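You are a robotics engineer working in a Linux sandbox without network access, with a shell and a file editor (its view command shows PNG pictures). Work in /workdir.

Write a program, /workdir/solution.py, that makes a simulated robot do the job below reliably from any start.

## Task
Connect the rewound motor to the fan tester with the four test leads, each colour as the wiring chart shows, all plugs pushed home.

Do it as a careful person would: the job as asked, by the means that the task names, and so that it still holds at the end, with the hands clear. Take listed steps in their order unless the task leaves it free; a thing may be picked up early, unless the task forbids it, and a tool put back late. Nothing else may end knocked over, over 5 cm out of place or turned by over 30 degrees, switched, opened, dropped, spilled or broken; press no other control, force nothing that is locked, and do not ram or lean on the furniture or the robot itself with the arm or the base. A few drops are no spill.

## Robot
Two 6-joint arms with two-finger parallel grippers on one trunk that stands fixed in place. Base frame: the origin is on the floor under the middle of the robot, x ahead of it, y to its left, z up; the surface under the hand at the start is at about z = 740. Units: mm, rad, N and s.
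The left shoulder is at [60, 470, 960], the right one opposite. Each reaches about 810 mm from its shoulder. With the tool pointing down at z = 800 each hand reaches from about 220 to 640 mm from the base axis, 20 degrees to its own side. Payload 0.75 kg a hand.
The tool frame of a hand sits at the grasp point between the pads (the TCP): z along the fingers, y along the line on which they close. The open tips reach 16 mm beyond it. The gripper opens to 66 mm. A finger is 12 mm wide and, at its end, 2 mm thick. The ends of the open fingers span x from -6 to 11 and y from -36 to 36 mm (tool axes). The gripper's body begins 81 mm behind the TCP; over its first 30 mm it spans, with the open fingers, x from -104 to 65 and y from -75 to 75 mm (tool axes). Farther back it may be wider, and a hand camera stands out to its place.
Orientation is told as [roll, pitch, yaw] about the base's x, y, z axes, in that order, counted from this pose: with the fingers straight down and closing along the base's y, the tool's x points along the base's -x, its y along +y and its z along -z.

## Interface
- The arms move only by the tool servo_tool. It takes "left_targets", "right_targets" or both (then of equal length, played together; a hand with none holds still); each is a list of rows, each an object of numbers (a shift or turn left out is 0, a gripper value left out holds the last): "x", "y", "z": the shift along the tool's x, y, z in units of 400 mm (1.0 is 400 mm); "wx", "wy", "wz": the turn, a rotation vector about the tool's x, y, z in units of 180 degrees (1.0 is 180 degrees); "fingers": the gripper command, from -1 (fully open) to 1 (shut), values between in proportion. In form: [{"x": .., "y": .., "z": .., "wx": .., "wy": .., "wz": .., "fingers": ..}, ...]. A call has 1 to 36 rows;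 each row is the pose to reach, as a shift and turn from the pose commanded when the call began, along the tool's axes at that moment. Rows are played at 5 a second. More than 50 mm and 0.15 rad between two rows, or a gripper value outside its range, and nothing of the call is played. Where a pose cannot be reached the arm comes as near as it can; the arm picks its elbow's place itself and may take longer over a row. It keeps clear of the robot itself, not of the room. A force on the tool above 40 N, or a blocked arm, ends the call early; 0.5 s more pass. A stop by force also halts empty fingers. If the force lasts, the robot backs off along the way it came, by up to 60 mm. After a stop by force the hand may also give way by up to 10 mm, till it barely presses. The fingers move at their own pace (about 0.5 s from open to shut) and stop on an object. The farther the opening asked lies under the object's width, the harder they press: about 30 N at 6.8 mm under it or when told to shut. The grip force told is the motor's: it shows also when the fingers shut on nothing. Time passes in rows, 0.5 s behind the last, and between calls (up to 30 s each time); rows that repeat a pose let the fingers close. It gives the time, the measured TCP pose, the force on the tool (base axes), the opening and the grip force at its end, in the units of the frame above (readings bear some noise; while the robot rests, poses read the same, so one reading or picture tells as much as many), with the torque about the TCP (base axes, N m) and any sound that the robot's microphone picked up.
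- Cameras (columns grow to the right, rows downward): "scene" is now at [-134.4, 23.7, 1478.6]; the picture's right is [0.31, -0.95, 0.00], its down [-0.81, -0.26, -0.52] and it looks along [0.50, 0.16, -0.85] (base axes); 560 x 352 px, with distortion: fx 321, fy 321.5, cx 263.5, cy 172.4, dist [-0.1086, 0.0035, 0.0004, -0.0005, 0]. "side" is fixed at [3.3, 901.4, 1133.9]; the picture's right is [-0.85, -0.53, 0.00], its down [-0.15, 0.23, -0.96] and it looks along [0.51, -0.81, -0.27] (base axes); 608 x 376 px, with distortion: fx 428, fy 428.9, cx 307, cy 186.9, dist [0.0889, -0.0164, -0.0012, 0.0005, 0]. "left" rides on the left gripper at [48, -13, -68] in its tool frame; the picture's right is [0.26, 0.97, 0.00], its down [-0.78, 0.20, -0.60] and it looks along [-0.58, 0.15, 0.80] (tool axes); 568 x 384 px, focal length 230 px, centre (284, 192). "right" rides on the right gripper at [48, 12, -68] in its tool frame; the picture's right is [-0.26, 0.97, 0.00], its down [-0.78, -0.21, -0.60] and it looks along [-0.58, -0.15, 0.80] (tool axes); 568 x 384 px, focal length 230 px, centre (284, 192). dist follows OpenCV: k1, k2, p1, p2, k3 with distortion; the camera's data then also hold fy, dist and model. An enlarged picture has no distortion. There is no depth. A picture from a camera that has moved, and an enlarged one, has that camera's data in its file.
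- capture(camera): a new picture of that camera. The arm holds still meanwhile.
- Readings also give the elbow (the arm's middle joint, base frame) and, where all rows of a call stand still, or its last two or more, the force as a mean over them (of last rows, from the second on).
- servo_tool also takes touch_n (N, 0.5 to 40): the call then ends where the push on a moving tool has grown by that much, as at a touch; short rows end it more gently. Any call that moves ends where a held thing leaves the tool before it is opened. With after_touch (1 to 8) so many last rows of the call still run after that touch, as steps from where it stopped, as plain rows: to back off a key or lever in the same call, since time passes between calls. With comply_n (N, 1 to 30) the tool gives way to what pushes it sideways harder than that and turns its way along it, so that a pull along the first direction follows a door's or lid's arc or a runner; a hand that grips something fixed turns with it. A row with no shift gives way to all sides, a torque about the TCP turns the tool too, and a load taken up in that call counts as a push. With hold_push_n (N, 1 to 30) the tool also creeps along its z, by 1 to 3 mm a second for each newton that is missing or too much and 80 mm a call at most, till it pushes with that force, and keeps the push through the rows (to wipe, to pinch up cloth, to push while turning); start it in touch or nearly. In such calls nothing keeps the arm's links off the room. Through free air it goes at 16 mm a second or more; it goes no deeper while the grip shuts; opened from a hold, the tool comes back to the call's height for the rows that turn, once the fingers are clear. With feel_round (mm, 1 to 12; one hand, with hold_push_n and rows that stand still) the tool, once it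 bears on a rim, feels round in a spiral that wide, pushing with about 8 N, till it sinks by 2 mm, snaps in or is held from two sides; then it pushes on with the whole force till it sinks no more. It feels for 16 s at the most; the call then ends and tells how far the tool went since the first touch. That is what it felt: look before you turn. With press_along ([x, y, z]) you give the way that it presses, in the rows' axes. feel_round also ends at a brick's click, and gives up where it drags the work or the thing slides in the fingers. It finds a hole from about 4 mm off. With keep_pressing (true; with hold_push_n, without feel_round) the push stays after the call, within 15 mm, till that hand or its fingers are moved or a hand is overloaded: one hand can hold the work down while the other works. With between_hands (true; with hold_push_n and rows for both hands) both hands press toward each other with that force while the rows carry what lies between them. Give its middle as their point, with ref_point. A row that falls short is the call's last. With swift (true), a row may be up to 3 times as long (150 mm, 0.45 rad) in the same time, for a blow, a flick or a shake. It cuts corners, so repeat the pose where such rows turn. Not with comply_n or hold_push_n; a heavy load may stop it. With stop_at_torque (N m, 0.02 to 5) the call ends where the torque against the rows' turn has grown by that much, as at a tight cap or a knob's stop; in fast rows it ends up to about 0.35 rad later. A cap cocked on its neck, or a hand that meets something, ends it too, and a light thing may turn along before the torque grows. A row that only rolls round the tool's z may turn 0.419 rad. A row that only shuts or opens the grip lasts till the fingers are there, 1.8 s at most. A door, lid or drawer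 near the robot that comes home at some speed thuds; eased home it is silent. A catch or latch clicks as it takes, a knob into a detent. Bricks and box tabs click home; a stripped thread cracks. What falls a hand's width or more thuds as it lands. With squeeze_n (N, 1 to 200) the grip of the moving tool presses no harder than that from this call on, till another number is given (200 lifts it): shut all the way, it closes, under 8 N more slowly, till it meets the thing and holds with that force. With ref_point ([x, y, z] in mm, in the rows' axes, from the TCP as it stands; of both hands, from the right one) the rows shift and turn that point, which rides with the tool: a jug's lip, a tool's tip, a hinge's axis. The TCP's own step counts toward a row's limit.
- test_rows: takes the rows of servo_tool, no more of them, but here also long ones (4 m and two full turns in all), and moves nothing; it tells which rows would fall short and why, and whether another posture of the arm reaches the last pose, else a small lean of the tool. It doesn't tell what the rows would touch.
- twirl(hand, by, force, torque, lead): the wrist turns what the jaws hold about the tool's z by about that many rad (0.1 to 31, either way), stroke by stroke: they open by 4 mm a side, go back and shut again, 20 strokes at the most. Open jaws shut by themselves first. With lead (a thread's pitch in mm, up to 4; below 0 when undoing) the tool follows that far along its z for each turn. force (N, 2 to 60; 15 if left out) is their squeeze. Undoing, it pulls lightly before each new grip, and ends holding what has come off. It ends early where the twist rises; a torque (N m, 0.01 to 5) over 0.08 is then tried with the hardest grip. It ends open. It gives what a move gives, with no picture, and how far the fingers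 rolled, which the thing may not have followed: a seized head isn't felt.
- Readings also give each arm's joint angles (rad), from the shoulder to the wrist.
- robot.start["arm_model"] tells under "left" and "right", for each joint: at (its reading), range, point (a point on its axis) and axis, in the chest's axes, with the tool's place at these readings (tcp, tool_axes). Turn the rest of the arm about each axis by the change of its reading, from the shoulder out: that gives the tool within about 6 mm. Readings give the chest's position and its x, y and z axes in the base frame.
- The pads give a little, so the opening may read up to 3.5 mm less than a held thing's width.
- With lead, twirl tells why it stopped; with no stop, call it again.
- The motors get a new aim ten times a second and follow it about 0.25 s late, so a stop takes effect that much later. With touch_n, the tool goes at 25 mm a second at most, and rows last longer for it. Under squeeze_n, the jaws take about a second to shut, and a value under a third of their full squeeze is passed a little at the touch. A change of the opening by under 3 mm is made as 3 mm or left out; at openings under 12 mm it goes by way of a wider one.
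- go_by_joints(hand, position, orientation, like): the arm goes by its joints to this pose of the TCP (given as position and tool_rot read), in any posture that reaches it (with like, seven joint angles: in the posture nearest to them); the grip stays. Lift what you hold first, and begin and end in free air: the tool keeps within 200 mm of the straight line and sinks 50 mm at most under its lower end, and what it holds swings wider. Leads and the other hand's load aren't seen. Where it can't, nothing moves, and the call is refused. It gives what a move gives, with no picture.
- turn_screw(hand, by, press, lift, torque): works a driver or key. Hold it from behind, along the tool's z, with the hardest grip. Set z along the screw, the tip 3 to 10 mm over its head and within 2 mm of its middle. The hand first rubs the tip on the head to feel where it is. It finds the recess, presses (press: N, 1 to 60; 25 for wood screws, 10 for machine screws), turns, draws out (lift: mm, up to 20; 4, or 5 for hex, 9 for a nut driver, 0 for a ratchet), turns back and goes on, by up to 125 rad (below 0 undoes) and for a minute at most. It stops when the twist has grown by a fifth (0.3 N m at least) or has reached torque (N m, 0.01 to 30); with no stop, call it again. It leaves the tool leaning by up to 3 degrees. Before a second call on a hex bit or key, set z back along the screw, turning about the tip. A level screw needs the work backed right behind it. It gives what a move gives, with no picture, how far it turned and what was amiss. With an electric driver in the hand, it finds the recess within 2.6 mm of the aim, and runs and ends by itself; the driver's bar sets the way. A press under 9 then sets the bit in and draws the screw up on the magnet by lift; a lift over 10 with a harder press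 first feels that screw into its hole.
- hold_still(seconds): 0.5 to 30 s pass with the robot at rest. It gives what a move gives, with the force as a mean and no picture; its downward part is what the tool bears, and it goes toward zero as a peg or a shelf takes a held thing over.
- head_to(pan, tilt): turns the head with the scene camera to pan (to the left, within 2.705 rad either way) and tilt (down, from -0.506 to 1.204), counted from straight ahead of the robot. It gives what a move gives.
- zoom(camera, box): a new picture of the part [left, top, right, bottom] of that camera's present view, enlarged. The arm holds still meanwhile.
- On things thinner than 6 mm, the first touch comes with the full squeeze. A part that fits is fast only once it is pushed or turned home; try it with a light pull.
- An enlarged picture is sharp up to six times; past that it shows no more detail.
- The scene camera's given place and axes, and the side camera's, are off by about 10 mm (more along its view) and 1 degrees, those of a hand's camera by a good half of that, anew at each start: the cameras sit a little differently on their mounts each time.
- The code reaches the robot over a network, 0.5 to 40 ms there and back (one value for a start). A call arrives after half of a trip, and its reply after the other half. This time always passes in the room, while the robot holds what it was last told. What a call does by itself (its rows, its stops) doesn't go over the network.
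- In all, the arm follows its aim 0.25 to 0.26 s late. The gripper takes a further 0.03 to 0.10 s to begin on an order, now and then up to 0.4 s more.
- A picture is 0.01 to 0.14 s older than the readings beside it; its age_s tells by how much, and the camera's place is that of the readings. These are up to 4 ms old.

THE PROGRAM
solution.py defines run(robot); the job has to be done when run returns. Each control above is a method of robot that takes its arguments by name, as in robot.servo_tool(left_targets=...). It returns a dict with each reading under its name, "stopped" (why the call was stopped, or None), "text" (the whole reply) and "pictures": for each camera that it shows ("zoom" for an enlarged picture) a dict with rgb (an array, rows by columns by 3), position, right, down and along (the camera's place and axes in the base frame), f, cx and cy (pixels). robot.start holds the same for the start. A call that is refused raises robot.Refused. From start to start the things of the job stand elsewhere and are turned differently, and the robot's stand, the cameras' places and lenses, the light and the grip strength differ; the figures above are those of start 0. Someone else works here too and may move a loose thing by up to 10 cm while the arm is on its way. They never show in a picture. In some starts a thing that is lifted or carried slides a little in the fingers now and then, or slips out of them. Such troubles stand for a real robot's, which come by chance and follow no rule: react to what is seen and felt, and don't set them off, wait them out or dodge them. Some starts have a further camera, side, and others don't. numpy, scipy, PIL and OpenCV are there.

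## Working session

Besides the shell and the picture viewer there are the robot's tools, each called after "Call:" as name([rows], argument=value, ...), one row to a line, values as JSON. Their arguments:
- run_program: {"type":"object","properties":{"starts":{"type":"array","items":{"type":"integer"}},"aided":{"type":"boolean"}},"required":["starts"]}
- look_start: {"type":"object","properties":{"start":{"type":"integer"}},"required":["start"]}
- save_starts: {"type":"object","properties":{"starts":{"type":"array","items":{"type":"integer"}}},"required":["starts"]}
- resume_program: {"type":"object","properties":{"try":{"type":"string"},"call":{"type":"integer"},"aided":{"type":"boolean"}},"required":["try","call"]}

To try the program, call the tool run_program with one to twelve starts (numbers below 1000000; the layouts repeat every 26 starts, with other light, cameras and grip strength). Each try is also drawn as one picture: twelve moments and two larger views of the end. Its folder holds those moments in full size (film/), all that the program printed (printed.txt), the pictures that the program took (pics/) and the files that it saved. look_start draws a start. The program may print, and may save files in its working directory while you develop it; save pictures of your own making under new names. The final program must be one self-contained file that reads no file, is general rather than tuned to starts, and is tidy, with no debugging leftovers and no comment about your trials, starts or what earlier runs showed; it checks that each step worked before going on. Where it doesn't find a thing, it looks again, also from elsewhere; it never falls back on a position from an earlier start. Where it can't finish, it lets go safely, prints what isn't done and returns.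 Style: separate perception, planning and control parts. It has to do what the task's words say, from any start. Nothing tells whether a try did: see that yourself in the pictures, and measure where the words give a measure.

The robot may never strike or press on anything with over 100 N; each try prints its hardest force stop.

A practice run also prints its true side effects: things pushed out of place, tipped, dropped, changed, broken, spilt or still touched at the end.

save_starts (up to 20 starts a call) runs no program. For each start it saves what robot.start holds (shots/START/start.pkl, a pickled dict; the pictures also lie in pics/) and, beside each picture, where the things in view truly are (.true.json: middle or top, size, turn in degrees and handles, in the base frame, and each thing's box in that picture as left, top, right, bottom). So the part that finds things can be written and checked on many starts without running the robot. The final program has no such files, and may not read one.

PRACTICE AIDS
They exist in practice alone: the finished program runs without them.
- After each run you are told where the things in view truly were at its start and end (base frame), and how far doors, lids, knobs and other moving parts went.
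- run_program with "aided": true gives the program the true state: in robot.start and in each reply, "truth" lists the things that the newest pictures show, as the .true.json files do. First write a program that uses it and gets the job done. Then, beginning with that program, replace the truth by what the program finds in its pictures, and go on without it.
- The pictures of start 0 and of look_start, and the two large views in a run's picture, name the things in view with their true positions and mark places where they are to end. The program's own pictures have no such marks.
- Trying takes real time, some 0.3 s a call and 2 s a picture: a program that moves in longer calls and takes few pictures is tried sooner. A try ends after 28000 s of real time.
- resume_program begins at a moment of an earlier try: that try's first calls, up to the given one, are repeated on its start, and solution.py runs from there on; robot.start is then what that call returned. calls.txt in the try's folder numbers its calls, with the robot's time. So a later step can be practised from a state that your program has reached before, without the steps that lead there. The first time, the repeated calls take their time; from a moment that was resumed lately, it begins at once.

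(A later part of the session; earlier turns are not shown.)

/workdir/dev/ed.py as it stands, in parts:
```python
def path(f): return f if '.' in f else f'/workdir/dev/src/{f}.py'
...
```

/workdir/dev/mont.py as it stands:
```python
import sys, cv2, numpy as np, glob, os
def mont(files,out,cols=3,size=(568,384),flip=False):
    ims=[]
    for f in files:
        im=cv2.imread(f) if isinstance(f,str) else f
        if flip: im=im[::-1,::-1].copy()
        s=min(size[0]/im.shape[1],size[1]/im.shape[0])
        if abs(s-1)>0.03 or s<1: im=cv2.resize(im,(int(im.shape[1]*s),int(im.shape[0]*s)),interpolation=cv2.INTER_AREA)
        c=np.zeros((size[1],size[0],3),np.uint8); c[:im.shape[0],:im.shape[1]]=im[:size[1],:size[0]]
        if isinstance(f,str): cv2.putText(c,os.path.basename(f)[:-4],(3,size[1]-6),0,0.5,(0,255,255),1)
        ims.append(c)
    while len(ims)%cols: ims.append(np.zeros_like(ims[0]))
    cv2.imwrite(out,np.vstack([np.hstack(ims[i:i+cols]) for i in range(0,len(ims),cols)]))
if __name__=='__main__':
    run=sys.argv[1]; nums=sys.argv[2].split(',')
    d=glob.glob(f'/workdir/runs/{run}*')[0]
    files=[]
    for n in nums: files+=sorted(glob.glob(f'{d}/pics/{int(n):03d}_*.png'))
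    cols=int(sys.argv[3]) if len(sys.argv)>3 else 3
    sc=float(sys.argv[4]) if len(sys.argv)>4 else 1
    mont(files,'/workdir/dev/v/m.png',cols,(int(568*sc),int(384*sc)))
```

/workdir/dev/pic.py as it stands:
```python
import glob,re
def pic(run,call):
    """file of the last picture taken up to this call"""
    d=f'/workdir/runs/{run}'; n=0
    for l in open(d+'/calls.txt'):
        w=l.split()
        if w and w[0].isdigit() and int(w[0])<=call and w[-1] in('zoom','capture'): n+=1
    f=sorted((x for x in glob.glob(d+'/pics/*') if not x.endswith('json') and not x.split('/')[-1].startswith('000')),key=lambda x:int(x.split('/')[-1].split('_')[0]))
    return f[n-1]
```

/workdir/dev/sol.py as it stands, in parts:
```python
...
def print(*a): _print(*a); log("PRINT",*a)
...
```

Call:
run_program(starts=[20,21,22,23,24,25,15603,15605,15607,15611,15613,15617])

```text
start 20: the program ran to its end; ended at 1026 s after 670 calls; force stops 0; side effects: none; picture: runs/078_start20/film.png
truly, at the start (base frame, mm): yellow test lead middle [271.0, 147.0, 743.0]; yellow test plug middle [274.0, 419.0, 746.0], turned -26.0 degrees; yellow test plug middle [268.0, -125.0, 746.0], turned -33.0 degrees; black test lead middle [317.0, 82.0, 743.0]; black test plug middle [303.0, 343.0, 746.0], turned -93.0 degrees; black test plug middle [332.0, -176.0, 746.0], turned -25.0 degrees; red test lead middle [422.0, 203.0, 743.0]; red test plug middle [475.0, 471.0, 746.0], turned -119.0 degrees; red test plug middle [371.0, -63.0, 746.0], turned 2.0 degrees; blue test lead middle [431.0, 120.0, 743.0]; blue test plug middle [415.0, 377.0, 746.0], turned -87.0 degrees; blue test plug middle [450.0, -137.0, 746.0], turned -18.0 degrees; fan tester middle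 [557.0, -23.0, 815.0], turned -95.0 degrees; cabin fan rotor middle [337.0, -374.0, 754.0], turned -50.0 degrees; rewound motor middle [575.0, 225.0, 805.0], turned -78.0 degrees
truly, at the end (base frame, mm): yellow test lead middle [354.0, 59.0, 761.0]; yellow test plug middle [505.0, 139.0, 788.0], turned -77.0 degrees; yellow test plug middle [475.0, -39.0, 788.0], turned 87.0 degrees; black test lead middle [366.0, 117.0, 762.0]; black test plug middle [487.0, 229.0, 788.0], turned -85.0 degrees; black test plug middle [485.0, 53.0, 788.0], turned 85.0 degrees; red test lead middle [367.0, 98.0, 756.0]; red test plug middle [478.0, 274.0, 788.0], turned -71.0 degrees; red test plug middle [471.0, -84.0, 788.0], turned -97.0 degrees; blue test lead middle [362.0, 110.0, 760.0]; blue test plug middle [497.0, 185.0, 788.0], turned -78.0 degrees; blue test plug middle [480.0, 7.0, 788.0], turned 86.0 degrees; knurled thumb screw middle [338.0, -522.0, 757.0], turned -90.0 degrees; knurled thumb screw middle [292.0, -522.0, 757.0], turned -90.0 degrees; cabin fan rotor middle [337.0, -374.0, 754.0], turned -50.0 degrees; cabin fan rear guard middle [520.0, -460.0, 762.0], turned -78.0 degrees
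Setback: the fingers did not get astride the yellow plug.
All eight plugs are home, as the wiring chart shows.

start 21: the program ran to its end; ended at 897 s after 577 calls; force stops 0; side effects: none; picture: runs/078_start21/film.png
truly, at the start (base frame, mm): yellow test lead middle [286.0, 159.0, 743.0]; yellow test plug middle [338.0, 425.0, 746.0], turned -108.0 degrees; yellow test plug middle [236.0, -108.0, 746.0], turned -62.0 degrees; black test lead middle [288.0, 86.0, 743.0]; black test plug middle [294.0, 340.0, 746.0], turned -54.0 degrees; black test plug middle [294.0, -167.0, 746.0], turned -31.0 degrees; red test lead middle [370.0, 132.0, 743.0]; red test plug middle [406.0, 403.0, 746.0], turned -161.0 degrees; red test plug middle [338.0, -136.0, 746.0], turned 140.0 degrees; blue test lead middle [370.0, -16.0, 743.0]; blue test plug middle [349.0, 240.0, 746.0], turned -125.0 degrees; blue test plug middle [393.0, -271.0, 746.0], turned -33.0 degrees; fan tester middle [498.0, -81.0, 815.0], turned -101.0 degrees; rewound motor middle [516.0, 156.0, 805.0], turned -90.0 degrees; cabin fan rotor middle [287.0, -424.0, 754.0], turned -50.0 degrees
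truly, at the end (base frame, mm): yellow test lead middle [302.0, 44.0, 761.0]; yellow test plug middle [430.0, 87.0, 789.0], turned -96.0 degrees; yellow test plug middle [417.0, -91.0, 788.0], turned -101.0 degrees; black test lead middle [303.0, 92.0, 760.0]; black test plug middle [429.0, 179.0, 788.0], turned -87.0 degrees; black test plug middle [432.0, 0.0, 788.0], turned 81.0 degrees; red test lead middle [312.0, 55.0, 758.0]; red test plug middle [430.0, 225.0, 788.0], turned -82.0 degrees; red test plug middle [408.0, -136.0, 788.0], turned -102.0 degrees; blue test lead middle [316.0, 10.0, 759.0]; blue test plug middle [430.0, 133.0, 788.0], turned -88.0 degrees; blue test plug middle [424.0, -46.0, 788.0], turned 82.0 degrees; knurled thumb screw middle [288.0, -572.0, 757.0], turned -90.0 degrees; knurled thumb screw middle [242.0, -572.0, 757.0], turned -90.0 degrees; cabin fan rotor middle [287.0, -424.0, 754.0], turned -50.0 degrees; cabin fan rear guard middle [470.0, -510.0, 762.0], turned -78.0 degrees
All eight plugs are home, as the wiring chart shows.

start 22: the program ran to its end; ended at 831 s after 549 calls; force stops 0; side effects: none; picture: runs/078_start22/film.png
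truly, at the start (base frame, mm): yellow test lead middle [311.0, 89.0, 743.0]; yellow test plug middle [311.0, 361.0, 746.0], turned -71.0 degrees; yellow test plug middle [306.0, -181.0, 747.0], turned -83.0 degrees; black test lead middle [290.0, -6.0, 743.0]; black test plug middle [291.0, 251.0, 746.0], turned -107.0 degrees; black test plug middle [296.0, -263.0, 746.0], turned -40.0 degrees; red test lead middle [383.0, -54.0, 743.0]; red test plug middle [348.0, 215.0, 746.0], turned -113.0 degrees; red test plug middle [423.0, -321.0, 746.0], turned -28.0 degrees; blue test lead middle [386.0, 55.0, 744.0]; blue test plug middle [375.0, 312.0, 746.0], turned -150.0 degrees; blue test plug middle [409.0, -193.0, 748.0], turned -8.0 degrees; fan tester middle [518.0, -105.0, 815.0], turned -96.0 degrees; rewound motor middle [522.0, 156.0, 805.0], turned -94.0 degrees; wiring chart middle [723.0, -20.0, 928.0], turned -92.0 degrees; cabin fan rotor middle [287.0, -474.0, 754.0], turned -50.0 degrees
truly, at the end (base frame, mm): yellow test lead middle [306.0, 17.0, 758.0]; yellow test plug middle [430.0, 94.0, 788.0], turned -93.0 degrees; yellow test plug middle [437.0, -119.0, 788.0], turned -98.0 degrees; black test lead middle [316.0, 90.0, 764.0]; black test plug middle [438.0, 186.0, 788.0], turned -92.0 degrees; black test plug middle [447.0, -28.0, 788.0], turned -98.0 degrees; red test lead middle [343.0, 41.0, 756.0]; red test plug middle [440.0, 231.0, 788.0], turned -93.0 degrees; red test plug middle [433.0, -165.0, 788.0], turned -98.0 degrees; blue test lead middle [313.0, 42.0, 761.0]; blue test plug middle [435.0, 140.0, 788.0], turned -92.0 degrees; blue test plug middle [442.0, -73.0, 788.0], turned 85.0 degrees; knurled thumb screw middle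 [288.0, -622.0, 757.0], turned -90.0 degrees; cabin fan rotor middle [287.0, -474.0, 754.0], turned -50.0 degrees; knurled thumb screw middle [242.0, -622.0, 757.0], turned -90.0 degrees; cabin fan rear guard middle [470.0, -560.0, 762.0], turned -78.0 degrees
All eight plugs are home, as the wiring chart shows.

start 23: the program ran to its end; ended at 839 s after 554 calls; force stops 0; side effects: none; picture: runs/078_start23/film.png
truly, at the start (base frame, mm): yellow test lead middle [340.0, 137.0, 743.0]; yellow test plug middle [344.0, 409.0, 746.0], turned -23.0 degrees; yellow test plug middle [330.0, -134.0, 746.0], turned -40.0 degrees; black test lead middle [349.0, 76.0, 743.0]; black test plug middle [300.0, 330.0, 746.0], turned -22.0 degrees; black test plug middle [382.0, -178.0, 746.0], turned -9.0 degrees; red test lead middle [470.0, 50.0, 743.0]; red test plug middle [446.0, 305.0, 746.0], turned -67.0 degrees; red test plug middle [516.0, -207.0, 746.0], turned -21.0 degrees; blue test lead middle [460.0, 106.0, 743.0]; blue test plug middle [484.0, 366.0, 746.0], turned -162.0 degrees; blue test plug middle [432.0, -151.0, 746.0], turned -17.0 degrees; fan tester middle [607.0, 30.0, 815.0], turned -104.0 degrees; cabin fan rotor middle [387.0, -324.0, 754.0], turned -50.0 degrees
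truly, at the end (base frame, mm): yellow test lead middle [401.0, 131.0, 761.0]; yellow test plug middle [547.0, 195.0, 788.0], turned -78.0 degrees; yellow test plug middle [526.0, 25.0, 788.0], turned 77.0 degrees; black test lead middle [406.0, 205.0, 762.0]; black test plug middle [529.0, 285.0, 788.0], turned -77.0 degrees; black test plug middle [546.0, 115.0, 788.0], turned -104.0 degrees; red test lead middle [419.0, 144.0, 756.0]; red test plug middle [521.0, 330.0, 788.0], turned -77.0 degrees; red test plug middle [514.0, -19.0, 788.0], turned -104.0 degrees; blue test lead middle [429.0, 166.0, 761.0]; blue test plug middle [539.0, 240.0, 788.0], turned -78.0 degrees; blue test plug middle [537.0, 70.0, 788.0], turned 78.0 degrees; knurled thumb screw middle [342.0, -472.0, 757.0], turned -90.0 degrees; knurled thumb screw middle [388.0, -472.0, 757.0], turned -90.0 degrees; cabin fan rotor middle [387.0, -324.0, 754.0], turned -50.0 degrees; cabin fan rear guard middle [570.0, -410.0, 762.0], turned -78.0 degrees
All eight plugs are home, as the wiring chart shows.

start 24: the program ran to its end; ended at 986 s after 639 calls; force stops 0; side effects: none; picture: runs/078_start24/film.png
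truly, at the start (base frame, mm): yellow test lead middle [313.0, 113.0, 743.0]; yellow test plug middle [329.0, 385.0, 746.0], turned -29.0 degrees; yellow test plug middle [296.0, -158.0, 746.0], turned -36.0 degrees; black test lead middle [268.0, 11.0, 743.0]; black test plug middle [264.0, 272.0, 746.0], turned -95.0 degrees; black test plug middle [272.0, -248.0, 746.0], turned -27.0 degrees; red test lead middle [361.0, 82.0, 743.0]; red test plug middle [373.0, 354.0, 746.0], turned -123.0 degrees; red test plug middle [353.0, -189.0, 746.0], turned -26.0 degrees; blue test lead middle [432.0, 73.0, 743.0]; blue test plug middle [440.0, 333.0, 746.0], turned -153.0 degrees; blue test plug middle [427.0, -187.0, 746.0], turned -19.0 degrees; fan tester middle [542.0, -62.0, 815.0], turned -101.0 degrees; rewound motor middle [547.0, 179.0, 805.0], turned -94.0 degrees; cabin fan rotor middle [337.0, -424.0, 754.0], turned -50.0 degrees
truly, at the end (base frame, mm): yellow test lead middle [341.0, 70.0, 760.0]; yellow test plug middle [455.0, 117.0, 788.0], turned -96.0 degrees; yellow test plug middle [459.0, -70.0, 788.0], turned 81.0 degrees; black test lead middle [343.0, 124.0, 762.0]; black test plug middle [463.0, 208.0, 788.0], turned -92.0 degrees; black test plug middle [476.0, 20.0, 788.0], turned 80.0 degrees; red test lead middle [357.0, 83.0, 757.0]; red test plug middle [466.0, 254.0, 788.0], turned -88.0 degrees; red test plug middle [451.0, -115.0, 788.0], turned -102.0 degrees; blue test lead middle [334.0, 58.0, 761.0]; blue test plug middle [459.0, 163.0, 788.0], turned 90.0 degrees; blue test plug middle [469.0, -25.0, 788.0], turned -101.0 degrees; knurled thumb screw middle [338.0, -572.0, 757.0], turned -90.0 degrees; knurled thumb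 screw middle [292.0, -572.0, 757.0], turned -90.0 degrees; cabin fan rotor middle [337.0, -424.0, 754.0], turned -50.0 degrees; cabin fan rear guard middle [520.0, -510.0, 762.0], turned -78.0 degrees
All eight plugs are home, as the wiring chart shows.

start 25: the program ran to its end; ended at 917 s after 592 calls; force stops 0; side effects: none; picture: runs/078_start25/film.png
truly, at the start (base frame, mm): yellow test lead middle [302.0, 199.0, 743.0]; yellow test plug middle [295.0, 468.0, 746.0], turned -36.0 degrees; yellow test plug middle [327.0, -70.0, 746.0], turned 16.0 degrees; black test lead middle [316.0, 83.0, 743.0]; black test plug middle [320.0, 340.0, 746.0], turned -71.0 degrees; black test plug middle [317.0, -174.0, 746.0], turned -37.0 degrees; red test lead middle [491.0, 212.0, 743.0]; red test plug middle [528.0, 483.0, 746.0], turned -128.0 degrees; red test plug middle [456.0, -57.0, 746.0], turned -31.0 degrees; blue test lead middle [418.0, 51.0, 743.0]; blue test plug middle [463.0, 307.0, 746.0], turned -161.0 degrees; blue test plug middle [377.0, -205.0, 746.0], turned -27.0 degrees; rewound motor middle [581.0, 222.0, 805.0], turned -83.0 degrees; fan tester middle [584.0, -12.0, 815.0], turned -87.0 degrees; cabin fan rotor middle [337.0, -374.0, 754.0], turned -50.0 degrees; wiring chart middle [782.0, 101.0, 928.0], turned -90.0 degrees
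truly, at the end (base frame, mm): yellow test lead middle [390.0, 95.0, 760.0]; yellow test plug middle [504.0, 143.0, 788.0], turned -80.0 degrees; yellow test plug middle [506.0, -39.0, 788.0], turned 93.0 degrees; black test lead middle [416.0, 74.0, 767.0]; black test plug middle [492.0, 234.0, 788.0], turned -80.0 degrees; black test plug middle [501.0, 52.0, 788.0], turned 94.0 degrees; red test lead middle [395.0, 95.0, 756.0]; red test plug middle [487.0, 280.0, 788.0], turned -81.0 degrees; red test plug middle [510.0, -85.0, 788.0], turned -88.0 degrees; blue test lead middle [376.0, 87.0, 756.0]; blue test plug middle [498.0, 189.0, 788.0], turned -81.0 degrees; blue test plug middle [504.0, 6.0, 788.0], turned -88.0 degrees; knurled thumb screw middle [338.0, -522.0, 757.0], turned -90.0 degrees; knurled thumb screw middle [292.0, -522.0, 757.0], turned -90.0 degrees; cabin fan rotor middle [337.0, -374.0, 754.0], turned -50.0 degrees; cabin fan rear guard middle [520.0, -460.0, 762.0], turned -78.0 degrees
All eight plugs are home, as the wiring chart shows.

start 15603: the program ran to its end; ended at 989 s after 647 calls; force stops 0; side effects: none; picture: runs/078_start15603/film.png
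truly, at the start (base frame, mm): yellow test lead middle [371.0, 111.0, 743.0]; yellow test plug middle [388.0, 383.0, 746.0], turned -9.0 degrees; yellow test plug middle [345.0, -158.0, 746.0], turned -178.0 degrees; black test lead middle [468.0, 157.0, 743.0]; black test plug middle [428.0, 415.0, 746.0], turned 126.0 degrees; black test plug middle [509.0, -99.0, 746.0], turned -35.0 degrees; red test lead middle [382.0, 8.0, 743.0]; red test plug middle [356.0, 277.0, 746.0], turned -100.0 degrees; red test plug middle [415.0, -260.0, 746.0], turned -32.0 degrees; blue test lead middle [476.0, 91.0, 743.0]; blue test plug middle [503.0, 350.0, 746.0], turned -77.0 degrees; blue test plug middle [456.0, -167.0, 746.0], turned -121.0 degrees; rewound motor middle [596.0, 171.0, 805.0], turned -83.0 degrees
truly, at the end (base frame, mm): yellow test lead middle [414.0, 39.0, 760.0]; yellow test plug middle [519.0, 93.0, 788.0], turned -83.0 degrees; yellow test plug middle [543.0, -88.0, 788.0], turned -98.0 degrees; black test lead middle [410.0, 122.0, 759.0]; black test plug middle [507.0, 184.0, 788.0], turned -80.0 degrees; black test plug middle [554.0, 4.0, 788.0], turned -98.0 degrees; red test lead middle [410.0, 47.0, 758.0]; red test plug middle [501.0, 230.0, 788.0], turned 96.0 degrees; red test plug middle [536.0, -133.0, 788.0], turned -99.0 degrees; blue test lead middle [403.0, 50.0, 759.0]; blue test plug middle [513.0, 138.0, 788.0], turned -82.0 degrees; blue test plug middle [549.0, -42.0, 788.0], turned -98.0 degrees; knurled thumb screw middle [342.0, -572.0, 757.0], turned -90.0 degrees; knurled thumb screw middle [388.0, -572.0, 757.0], turned -90.0 degrees; cabin fan rotor middle [387.0, -424.0, 754.0], turned -50.0 degrees; cabin fan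 rear guard middle [570.0, -510.0, 762.0], turned -78.0 degrees
Setback: the fingers did not close on the black plug alone.
All eight plugs are home, as the wiring chart shows.

start 15605: the program ran to its end; ended at 828 s after 558 calls; force stops 0; side effects: none; picture: runs/078_start15605/film.png
truly, at the start (base frame, mm): yellow test lead middle [334.0, 120.0, 743.0]; yellow test plug middle [334.0, 390.0, 746.0], turned -25.0 degrees; yellow test plug middle [298.0, -145.0, 746.0], turned 152.0 degrees; black test lead middle [347.0, 2.0, 744.0]; black test plug middle [316.0, 257.0, 748.0], turned -8.0 degrees; black test plug middle [349.0, -253.0, 746.0], turned -91.0 degrees; red test lead middle [400.0, -53.0, 743.0]; red test plug middle [403.0, 220.0, 746.0], turned -121.0 degrees; red test plug middle [399.0, -324.0, 746.0], turned -24.0 degrees; blue test lead middle [437.0, 64.0, 743.0]; blue test plug middle [414.0, 324.0, 746.0], turned -146.0 degrees; blue test plug middle [464.0, -194.0, 746.0], turned -12.0 degrees; rewound motor middle [584.0, 110.0, 805.0], turned -96.0 degrees; fan tester middle [591.0, -136.0, 815.0], turned -94.0 degrees; cabin fan rotor middle [337.0, -474.0, 754.0], turned -50.0 degrees
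truly, at the end (base frame, mm): yellow test lead middle [376.0, -20.0, 762.0]; yellow test plug middle [489.0, 51.0, 788.0], turned 78.0 degrees; yellow test plug middle [510.0, -154.0, 788.0], turned 83.0 degrees; black test lead middle [379.0, 37.0, 760.0]; black test plug middle [499.0, 142.0, 788.0], turned -94.0 degrees; black test plug middle [516.0, -62.0, 788.0], turned -95.0 degrees; red test lead middle [410.0, -2.0, 757.0]; red test plug middle [505.0, 188.0, 788.0], turned -94.0 degrees; red test plug middle [508.0, -200.0, 788.0], turned -96.0 degrees; blue test lead middle [382.0, 13.0, 758.0]; blue test plug middle [495.0, 96.0, 788.0], turned -95.0 degrees; blue test plug middle [513.0, -108.0, 788.0], turned -95.0 degrees; knurled thumb screw middle [338.0, -622.0, 757.0], turned -90.0 degrees; knurled thumb screw middle [292.0, -622.0, 757.0], turned -90.0 degrees; cabin fan rotor middle [337.0, -474.0, 754.0], turned -50.0 degrees; cabin fan rear guard middle [520.0, -560.0, 762.0], turned -78.0 degrees
All eight plugs are home, as the wiring chart shows.

start 15607: the program ran to its end; ended at 934 s after 612 calls; force stops 2, the hardest at 40 N; side effects: none; picture: runs/078_start15607/film.png
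truly, at the start (base frame, mm): yellow test lead middle [254.0, 100.0, 743.0]; yellow test plug middle [294.0, 369.0, 746.0], turned -25.0 degrees; black test lead middle [261.0, 24.0, 743.0]; black test plug middle [226.0, 281.0, 746.0], turned -81.0 degrees; black test plug middle [289.0, -231.0, 746.0], turned -11.0 degrees; red test lead middle [341.0, 87.0, 744.0]; red test plug middle [377.0, 350.0, 746.0], turned -87.0 degrees; red test plug middle [352.0, -133.0, 749.0], turned -26.0 degrees; blue test lead middle [341.0, -48.0, 743.0]; blue test plug middle [349.0, 210.0, 746.0], turned 161.0 degrees; blue test plug middle [320.0, -303.0, 746.0], turned -11.0 degrees; fan tester middle [503.0, -128.0, 815.0], turned -103.0 degrees; rewound motor middle [507.0, 118.0, 805.0], turned -90.0 degrees; cabin fan rotor middle [287.0, -474.0, 754.0], turned -50.0 degrees; wiring chart middle [713.0, 5.0, 928.0], turned -93.0 degrees
truly, at the end (base frame, mm): yellow test lead middle [289.0, -13.0, 760.0]; yellow test plug middle [421.0, 51.0, 788.0], turned -89.0 degrees; yellow test plug middle [420.0, -140.0, 788.0], turned 75.0 degrees; black test lead middle [299.0, 48.0, 762.0]; black test plug middle [421.0, 143.0, 788.0], turned -88.0 degrees; black test plug middle [436.0, -50.0, 788.0], turned 82.0 degrees; red test lead middle [313.0, 5.0, 757.0]; red test plug middle [422.0, 189.0, 788.0], turned -87.0 degrees; red test plug middle [413.0, -186.0, 788.0], turned 82.0 degrees; blue test lead middle [316.0, -22.0, 760.0]; blue test plug middle [421.0, 97.0, 788.0], turned 88.0 degrees; blue test plug middle [429.0, -96.0, 788.0], turned -101.0 degrees; knurled thumb screw middle [288.0, -622.0, 757.0], turned -90.0 degrees; cabin fan rotor middle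 [287.0, -474.0, 754.0], turned -50.0 degrees; knurled thumb screw middle [242.0, -622.0, 757.0], turned -90.0 degrees; cabin fan rear guard middle [470.0, -560.0, 762.0], turned -78.0 degrees
Setback: the left arm was stopped: stopped in row 2 (left hand): the force on the tool passed its limit at 40 N (the readings are from after the stop); the commanded pose is now the measured one.
All eight plugs are home, as the wiring chart shows.

start 15611: the program ran to its end; ended at 824 s after 546 calls; force stops 0; side effects: none; picture: runs/078_start15611/film.png
truly, at the start (base frame, mm): yellow test lead middle [271.0, 95.0, 743.0]; yellow test plug middle [279.0, 367.0, 746.0], turned -27.0 degrees; yellow test plug middle [262.0, -176.0, 746.0], turned -34.0 degrees; black test lead middle [337.0, 73.0, 743.0]; black test plug middle [355.0, 334.0, 746.0], turned -100.0 degrees; black test plug middle [319.0, -185.0, 746.0], turned -32.0 degrees; red test lead middle [370.0, 39.0, 743.0]; red test plug middle [386.0, 311.0, 746.0], turned -124.0 degrees; red test plug middle [358.0, -232.0, 746.0], turned -27.0 degrees; blue test lead middle [436.0, 91.0, 743.0]; blue test plug middle [457.0, 351.0, 746.0], turned -155.0 degrees; blue test plug middle [419.0, -168.0, 746.0], turned -22.0 degrees; rewound motor middle [571.0, 220.0, 805.0], turned -94.0 degrees; fan tester middle [592.0, -28.0, 815.0], turned -92.0 degrees; cabin fan rotor middle [337.0, -374.0, 754.0], turned -50.0 degrees
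truly, at the end (base frame, mm): yellow test lead middle [361.0, 60.0, 761.0]; yellow test plug middle [480.0, 157.0, 788.0], turned -92.0 degrees; yellow test plug middle [512.0, -49.0, 788.0], turned -90.0 degrees; black test lead middle [372.0, 147.0, 762.0]; black test plug middle [486.0, 249.0, 788.0], turned -90.0 degrees; black test plug middle [514.0, 43.0, 788.0], turned 90.0 degrees; red test lead middle [406.0, 100.0, 756.0]; red test plug middle [489.0, 294.0, 788.0], turned -92.0 degrees; red test plug middle [510.0, -95.0, 788.0], turned -93.0 degrees; blue test lead middle [373.0, 100.0, 759.0]; blue test plug middle [484.0, 203.0, 788.0], turned -91.0 degrees; blue test plug middle [513.0, -3.0, 788.0], turned -92.0 degrees; knurled thumb screw middle [338.0, -522.0, 757.0], turned -90.0 degrees; knurled thumb screw middle [292.0, -522.0, 757.0], turned -90.0 degrees; cabin fan rotor middle [337.0, -374.0, 754.0], turned -50.0 degrees; cabin fan rear guard middle [520.0, -460.0, 762.0], turned -78.0 degrees
All eight plugs are home, as the wiring chart shows.

start 15613: the program ran to its end; ended at 914 s after 600 calls; force stops 0; side effects: none; picture: runs/078_start15613/film.png
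truly, at the start (base frame, mm): yellow test lead middle [346.0, 61.0, 743.0]; yellow test plug middle [338.0, 332.0, 746.0], turned -24.0 degrees; yellow test plug middle [354.0, -211.0, 746.0], turned -31.0 degrees; black test lead middle [415.0, 13.0, 743.0]; black test plug middle [391.0, 268.0, 746.0], turned -51.0 degrees; black test plug middle [405.0, -239.0, 746.0], turned 48.0 degrees; red test lead middle [420.0, 101.0, 743.0]; red test plug middle [440.0, 371.0, 746.0], turned -106.0 degrees; red test plug middle [416.0, -165.0, 751.0], turned 146.0 degrees; blue test lead middle [495.0, 84.0, 743.0]; blue test plug middle [525.0, 343.0, 746.0], turned -158.0 degrees; blue test plug middle [469.0, -174.0, 746.0], turned -24.0 degrees; fan tester middle [586.0, -82.0, 815.0], turned -96.0 degrees; rewound motor middle [608.0, 168.0, 805.0], turned -93.0 degrees
truly, at the end (base frame, mm): yellow test lead middle [381.0, 31.0, 759.0]; yellow test plug middle [518.0, 105.0, 788.0], turned 82.0 degrees; yellow test plug middle [504.0, -98.0, 788.0], turned 85.0 degrees; black test lead middle [404.0, 65.0, 758.0]; black test plug middle [523.0, 196.0, 788.0], turned -91.0 degrees; black test plug middle [514.0, -6.0, 788.0], turned -100.0 degrees; red test lead middle [415.0, 58.0, 758.0]; red test plug middle [527.0, 242.0, 788.0], turned -92.0 degrees; red test plug middle [500.0, -143.0, 788.0], turned -98.0 degrees; blue test lead middle [388.0, 56.0, 759.0]; blue test plug middle [521.0, 150.0, 788.0], turned -93.0 degrees; blue test plug middle [509.0, -52.0, 788.0], turned 91.0 degrees; knurled thumb screw middle [342.0, -572.0, 757.0], turned -90.0 degrees; knurled thumb screw middle [388.0, -572.0, 757.0], turned -90.0 degrees; cabin fan rotor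 middle [387.0, -424.0, 754.0], turned -50.0 degrees; cabin fan rear guard middle [570.0, -510.0, 762.0], turned -78.0 degrees
All eight plugs are home, as the wiring chart shows.

start 15617: the program ran to its end; ended at 838 s after 561 calls; force stops 0; side effects: none; picture: runs/078_start15617/film.png
truly, at the start (base frame, mm): yellow test lead middle [342.0, 93.0, 743.0]; yellow test plug middle [336.0, 365.0, 746.0], turned -24.0 degrees; yellow test plug middle [349.0, -178.0, 746.0], turned -31.0 degrees; black test lead middle [383.0, 159.0, 743.0]; black test plug middle [404.0, 419.0, 746.0], turned -101.0 degrees; black test plug middle [364.0, -99.0, 746.0], turned -32.0 degrees; red test lead middle [423.0, 106.0, 743.0]; red test plug middle [438.0, 379.0, 746.0], turned -123.0 degrees; red test plug middle [412.0, -165.0, 746.0], turned -26.0 degrees; blue test lead middle [517.0, 148.0, 743.0]; blue test plug middle [515.0, 409.0, 746.0], turned -151.0 degrees; blue test plug middle [522.0, -111.0, 746.0], turned -17.0 degrees; fan tester middle [622.0, -9.0, 815.0], turned -89.0 degrees; cabin fan rotor middle [387.0, -374.0, 754.0], turned -50.0 degrees
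truly, at the end (base frame, mm): yellow test lead middle [405.0, 82.0, 760.0]; yellow test plug middle [535.0, 177.0, 788.0], turned -96.0 degrees; yellow test plug middle [544.0, -33.0, 788.0], turned -91.0 degrees; black test lead middle [420.0, 173.0, 761.0]; black test plug middle [549.0, 268.0, 788.0], turned -96.0 degrees; black test plug middle [542.0, 58.0, 788.0], turned 92.0 degrees; red test lead middle [458.0, 122.0, 757.0]; red test plug middle [553.0, 314.0, 788.0], turned 80.0 degrees; red test plug middle [545.0, -80.0, 788.0], turned -90.0 degrees; blue test lead middle [421.0, 130.0, 760.0]; blue test plug middle [541.0, 223.0, 788.0], turned -96.0 degrees; blue test plug middle [543.0, 12.0, 788.0], turned 92.0 degrees; knurled thumb screw middle [342.0, -522.0, 757.0], turned -90.0 degrees; knurled thumb screw middle [388.0, -522.0, 757.0], turned -90.0 degrees; cabin fan rotor middle [387.0, -374.0, 754.0], turned -50.0 degrees; cabin fan rear guard middle [570.0, -460.0, 762.0], turned -78.0 degrees
All eight plugs are home, as the wiring chart shows.
```

```bash
cd /workdir/dev; cat > ends.py <<'E'
import glob,sys,cv2,numpy as np,os
from mont import mont
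ims=[]
for d in sorted(glob.glob(f'/workdir/runs/{sys.argv[1]}_*'),key=lambda d:int(d.split('start')[-1])):
    fs=sorted(glob.glob(d+'/pics/*_zoom.png'),key=lambda f:int(os.path.basename(f).split('_')[0]))
    for f in (fs[-3],fs[-1]):
        im=cv2.imread(f); cv2.putText(im,d.split('start')[-1],(5,340),0,1.2,(0,255,255),2); ims.append(im)
mont(ims,'v/a.jpg',6,(300,190))
E
python3 ends.py 078; grep -n -i -E "stop|force" ../runs/078_start15607/calls.txt | head; ls ../runs/078_start15607 ../runs/078_start15607/film; head -3 ../runs/078_start15607/calls.txt
```

```text
../runs/078_start15607:
calls.txt
film
film.png
pics
printed.txt
solution.py

../runs/078_start15607/film:
00_0s.png
01_25s.png
02_80s.png
03_114s.png
04_170s.png
05_214s.png
06_307s.png
07_382s.png
08_531s.png
09_663s.png
10_868s.png
11_934s.png
1 7.8 s servo_tool
2 8.7 s servo_tool
3 8.7 s capture
```

View /workdir/dev/v/a.jpg

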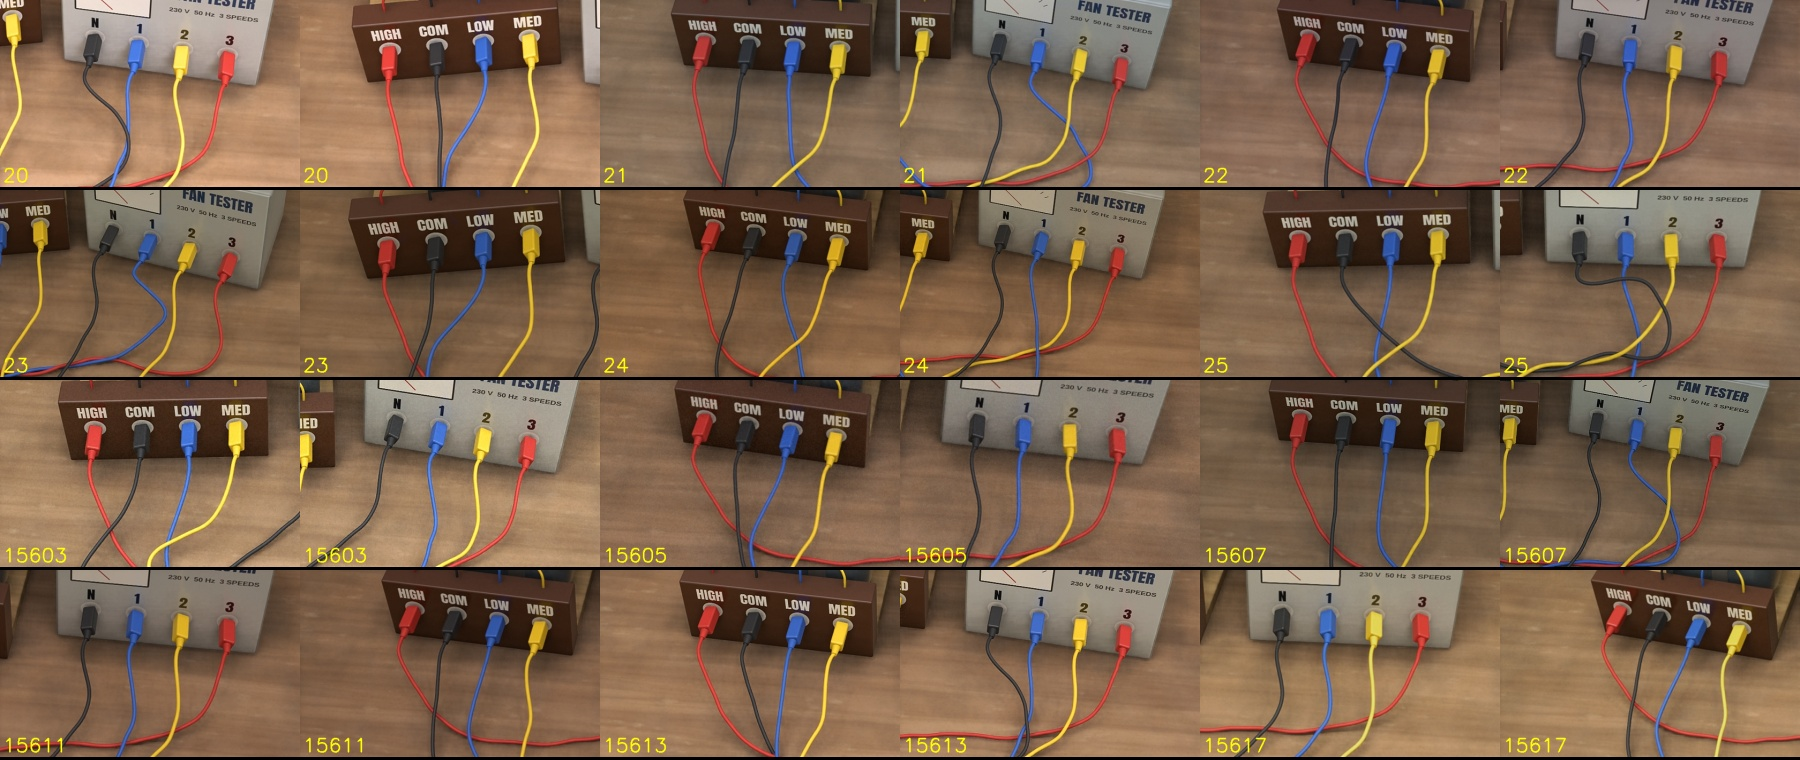

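View /workdir/runs/078_start15607/film.png

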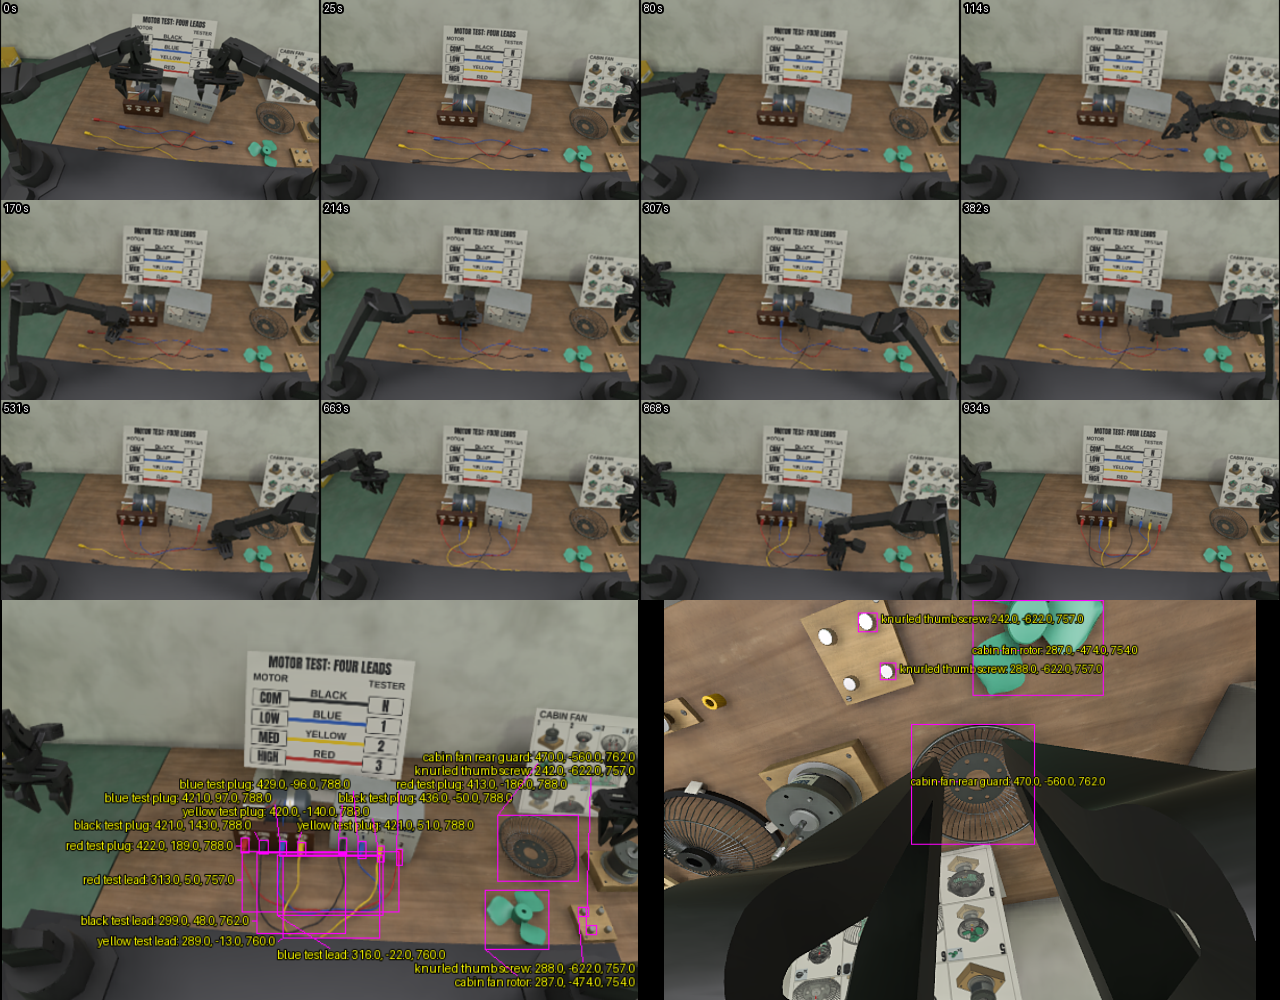

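```bash
cd /workdir/dev; python3 - <<'E'
L=[l.split() for l in open('../runs/078_start15607/calls.txt') if l.split() and l.split()[0].isdigit()]
s='';last=0
for w in L:
    t=float(w[1]); c={'servo_tool':'s','zoom':'z','capture':'c','head_to':'h'}[w[-1]]
    if c=='s' and t-last>4: c='S'
    if int(w[0])%50==1: s+=f'\n{w[0]:>4} {t:5.0f}s '
    s+=c; last=t
print(s)
E
```

```text
   1     8s SscsScShczzzzzzSszzSzzSszzSSzzSSzzSszzszzSszzSSzzS
  51   149s SzzzzzzzSSzzsszsszssssssszssszzszzSzsszzsszzssssss
 101   202s sssssssssssSSzzzzSSzzsszsszssssszsszssssssszssszzz
 151   277s SzsszzszzssssssssssssssssssssssSSszzzzSSzzszsszsss
 201   354s sssssszssszzzSzsszzsszzssssssssssssssssssssssssssS
 251   418s SzzzzSszzsszszsssssszssszzzSzsszzsssssszzsssssssss
 301   476s sssssssssssssssSszzzzSszzsszszsssssssszssszzzSzszz
 351   548s ssszzsssssssssssssssssSSzzzzSszzszszssssssszssszzz
 401   622s SzszzsszzssssssssssssssssssssssSszzzzScSszzsszsszs
 451   693s ssssssszsssSsssssssssssSszzzzSszzsszszsssssszssszz
 501   758s zSzsszzsssssszzssssssssssssssssssssSszzzzScScScSsS
 551   846s cScSzzsszsszsssssszssszzzSzsszzszzssssssssssssssss
 601   911s ssssssSSzzzz
```

```bash
cd /workdir/dev; python3 - <<'E'
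from pic import pic
from mont import mont
mont([pic('078_start15607',c) for c in (436,444,447,450,459,478,484,487,490,496)],'v/a.jpg',5,(340,230))
E
sed -n 455,476p ../runs/078_start15607/calls.txt | tr '\n' ';'
```

```text
455 696.8 s servo_tool;456 697.5 s servo_tool;457 698.2 s servo_tool;458 698.2 s zoom;459 699.6 s servo_tool;460 700.9 s servo_tool;461 701.8 s servo_tool;462 706.3 s servo_tool;463 707.2 s servo_tool;464 707.9 s servo_tool;465 709.0 s servo_tool;466 709.9 s servo_tool;467 710.6 s servo_tool;468 711.3 s servo_tool;469 712.0 s servo_tool;470 712.8 s servo_tool;471 713.5 s servo_tool;472 714.8 s servo_tool;473 717.1 s servo_tool;474 724.9 s servo_tool;475 726.4 s servo_tool;476 726.4 s zoom;
```

View /workdir/dev/v/a.jpg

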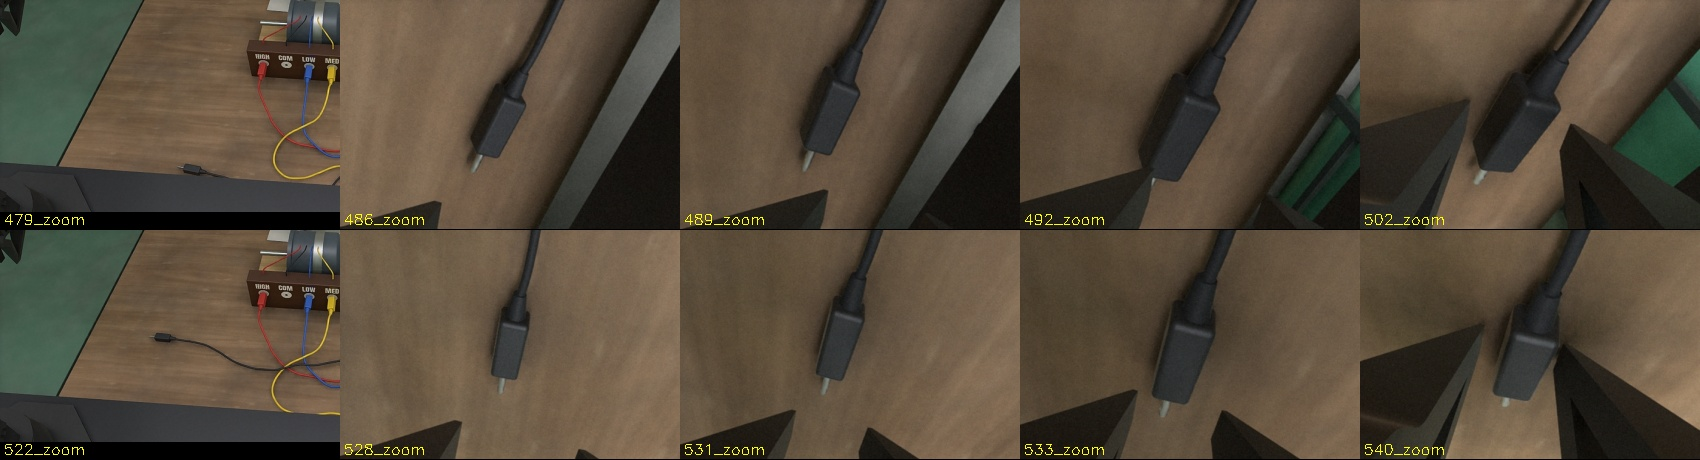

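```bash
cd /workdir/runs; for f in 06[3-9]_*/log.txt 07[0-7]_*/log.txt; do grep -q "stopped: stopped" $f && { echo "== $f"; awk '/^CHOICE/{c=$0} /stopped: stopped/{print c; print p3; print p2; print p1; print substr($0,1,100); getline; print substr($0,1,120); getline; print substr($0,1,120)} {p3=p2;p2=p1;p1=substr($0,1,120)}' $f; }; done | head -130
```

```text
== 067_start5210/log.txt
CHOICE yellow motor 0.00 (left 30.00 0.00 0.00 0.00 False) call 425
      d107_plug
astride 3.52 2.87 2.08 [-2.9 -0.6 18.2]
soft width 21.30 [-3.8 -0.3 15.6]
   stopped: stopped in row 2 (left hand): the force on the tool passed its limit at 40 N (the readin
width 12.90 [-1.6  0.9  0.5]
held [-3.6  0.3  1.6][ 0.   0.6 -0.1] abs [-6.6  0.3  0.5][ 0.  10.6 -0.1] 1.00 58
== 070_start7809/log.txt
CHOICE blue tester 0.00 (right -30.00 0.00 0.00 28.00 True) call 113
  land -7.00 [-1.2  0.  -7.6] 1.20 False
  land -9.50 [-0.9  0.4 -8.9] 3.70 False
  land -12.00 [-0.1  1.  -9. ] 11.50 False
   stopped: stopped in row 1 (right hand): the force on the tool passed its limit at 47 N (the readi
track motor 0 0.99 [-0.  0.  0.][ 0.  0. -0.]
track tester 0 0.99 [0. 0. 0.][0. 0. 0.]
== 070_start7819/log.txt
CHOICE blue motor 0.00 (left 20.00 -15.00 -15.00 0.00 False) call 57
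      d020_plug
astride -0.80 -0.76 0.67 [-1.5 -0.5 13.8]
soft width 17.70 [-12.1   1.   23.3]
   stopped: stopped in row 1 (left hand): the force on the tool passed its limit at 40 N (the readin
width 11.90 [-1.  -0.8  4.3]
held [-1.9  0.   2.1][-0.  -0.9  0. ] abs [-1.1  0.   1.4][-0.  -0.9  0. ] 0.95 62
== 071_start10416/log.txt
CHOICE blue tester 0.00 (right 30.00 0.00 0.00 0.00 False) call 520
  press 3.00 15.77 [0. 0. 0.] [6.4 9.7 0.5]
  press 3.40 16.34 [ 0.5  1.1 -2.3] [-11.8 -14.8   0.8]
  press 3.57 16.70 [ 0.  -0.5 -2.2] [0.9 7.6 0.6]
   stopped: stopped in row 16 (right hand): the force on the tool passed its limit at 40 N (the read
  press 3.91 19.30 [-2.1  1.4 -9.4] [-3.6 -4.8 -3.3]
PUSH tester 1 right snap 0 F 3.91 strokes 4 travel 4.22
== 075_start13007/log.txt
CHOICE red motor 0.00 (left 20.00 -10.00 -15.00 0.00 False) call 248
      d064_plug
astride 0.01 -2.28 0.41 [-4.   4.9 12.6]
soft width 19.10 [-10.3   3.6  24.9]
   stopped: stopped in row 1 (left hand): the force on the tool passed its limit at 45 N (the readin
width 11.90 [-2.2  0.4  4. ]
held [-2.8  0.3  1.9][ 0.  1. -0.] abs [-2.8  0.3  1.5][ 0.  1. -0.] 0.68 44
```

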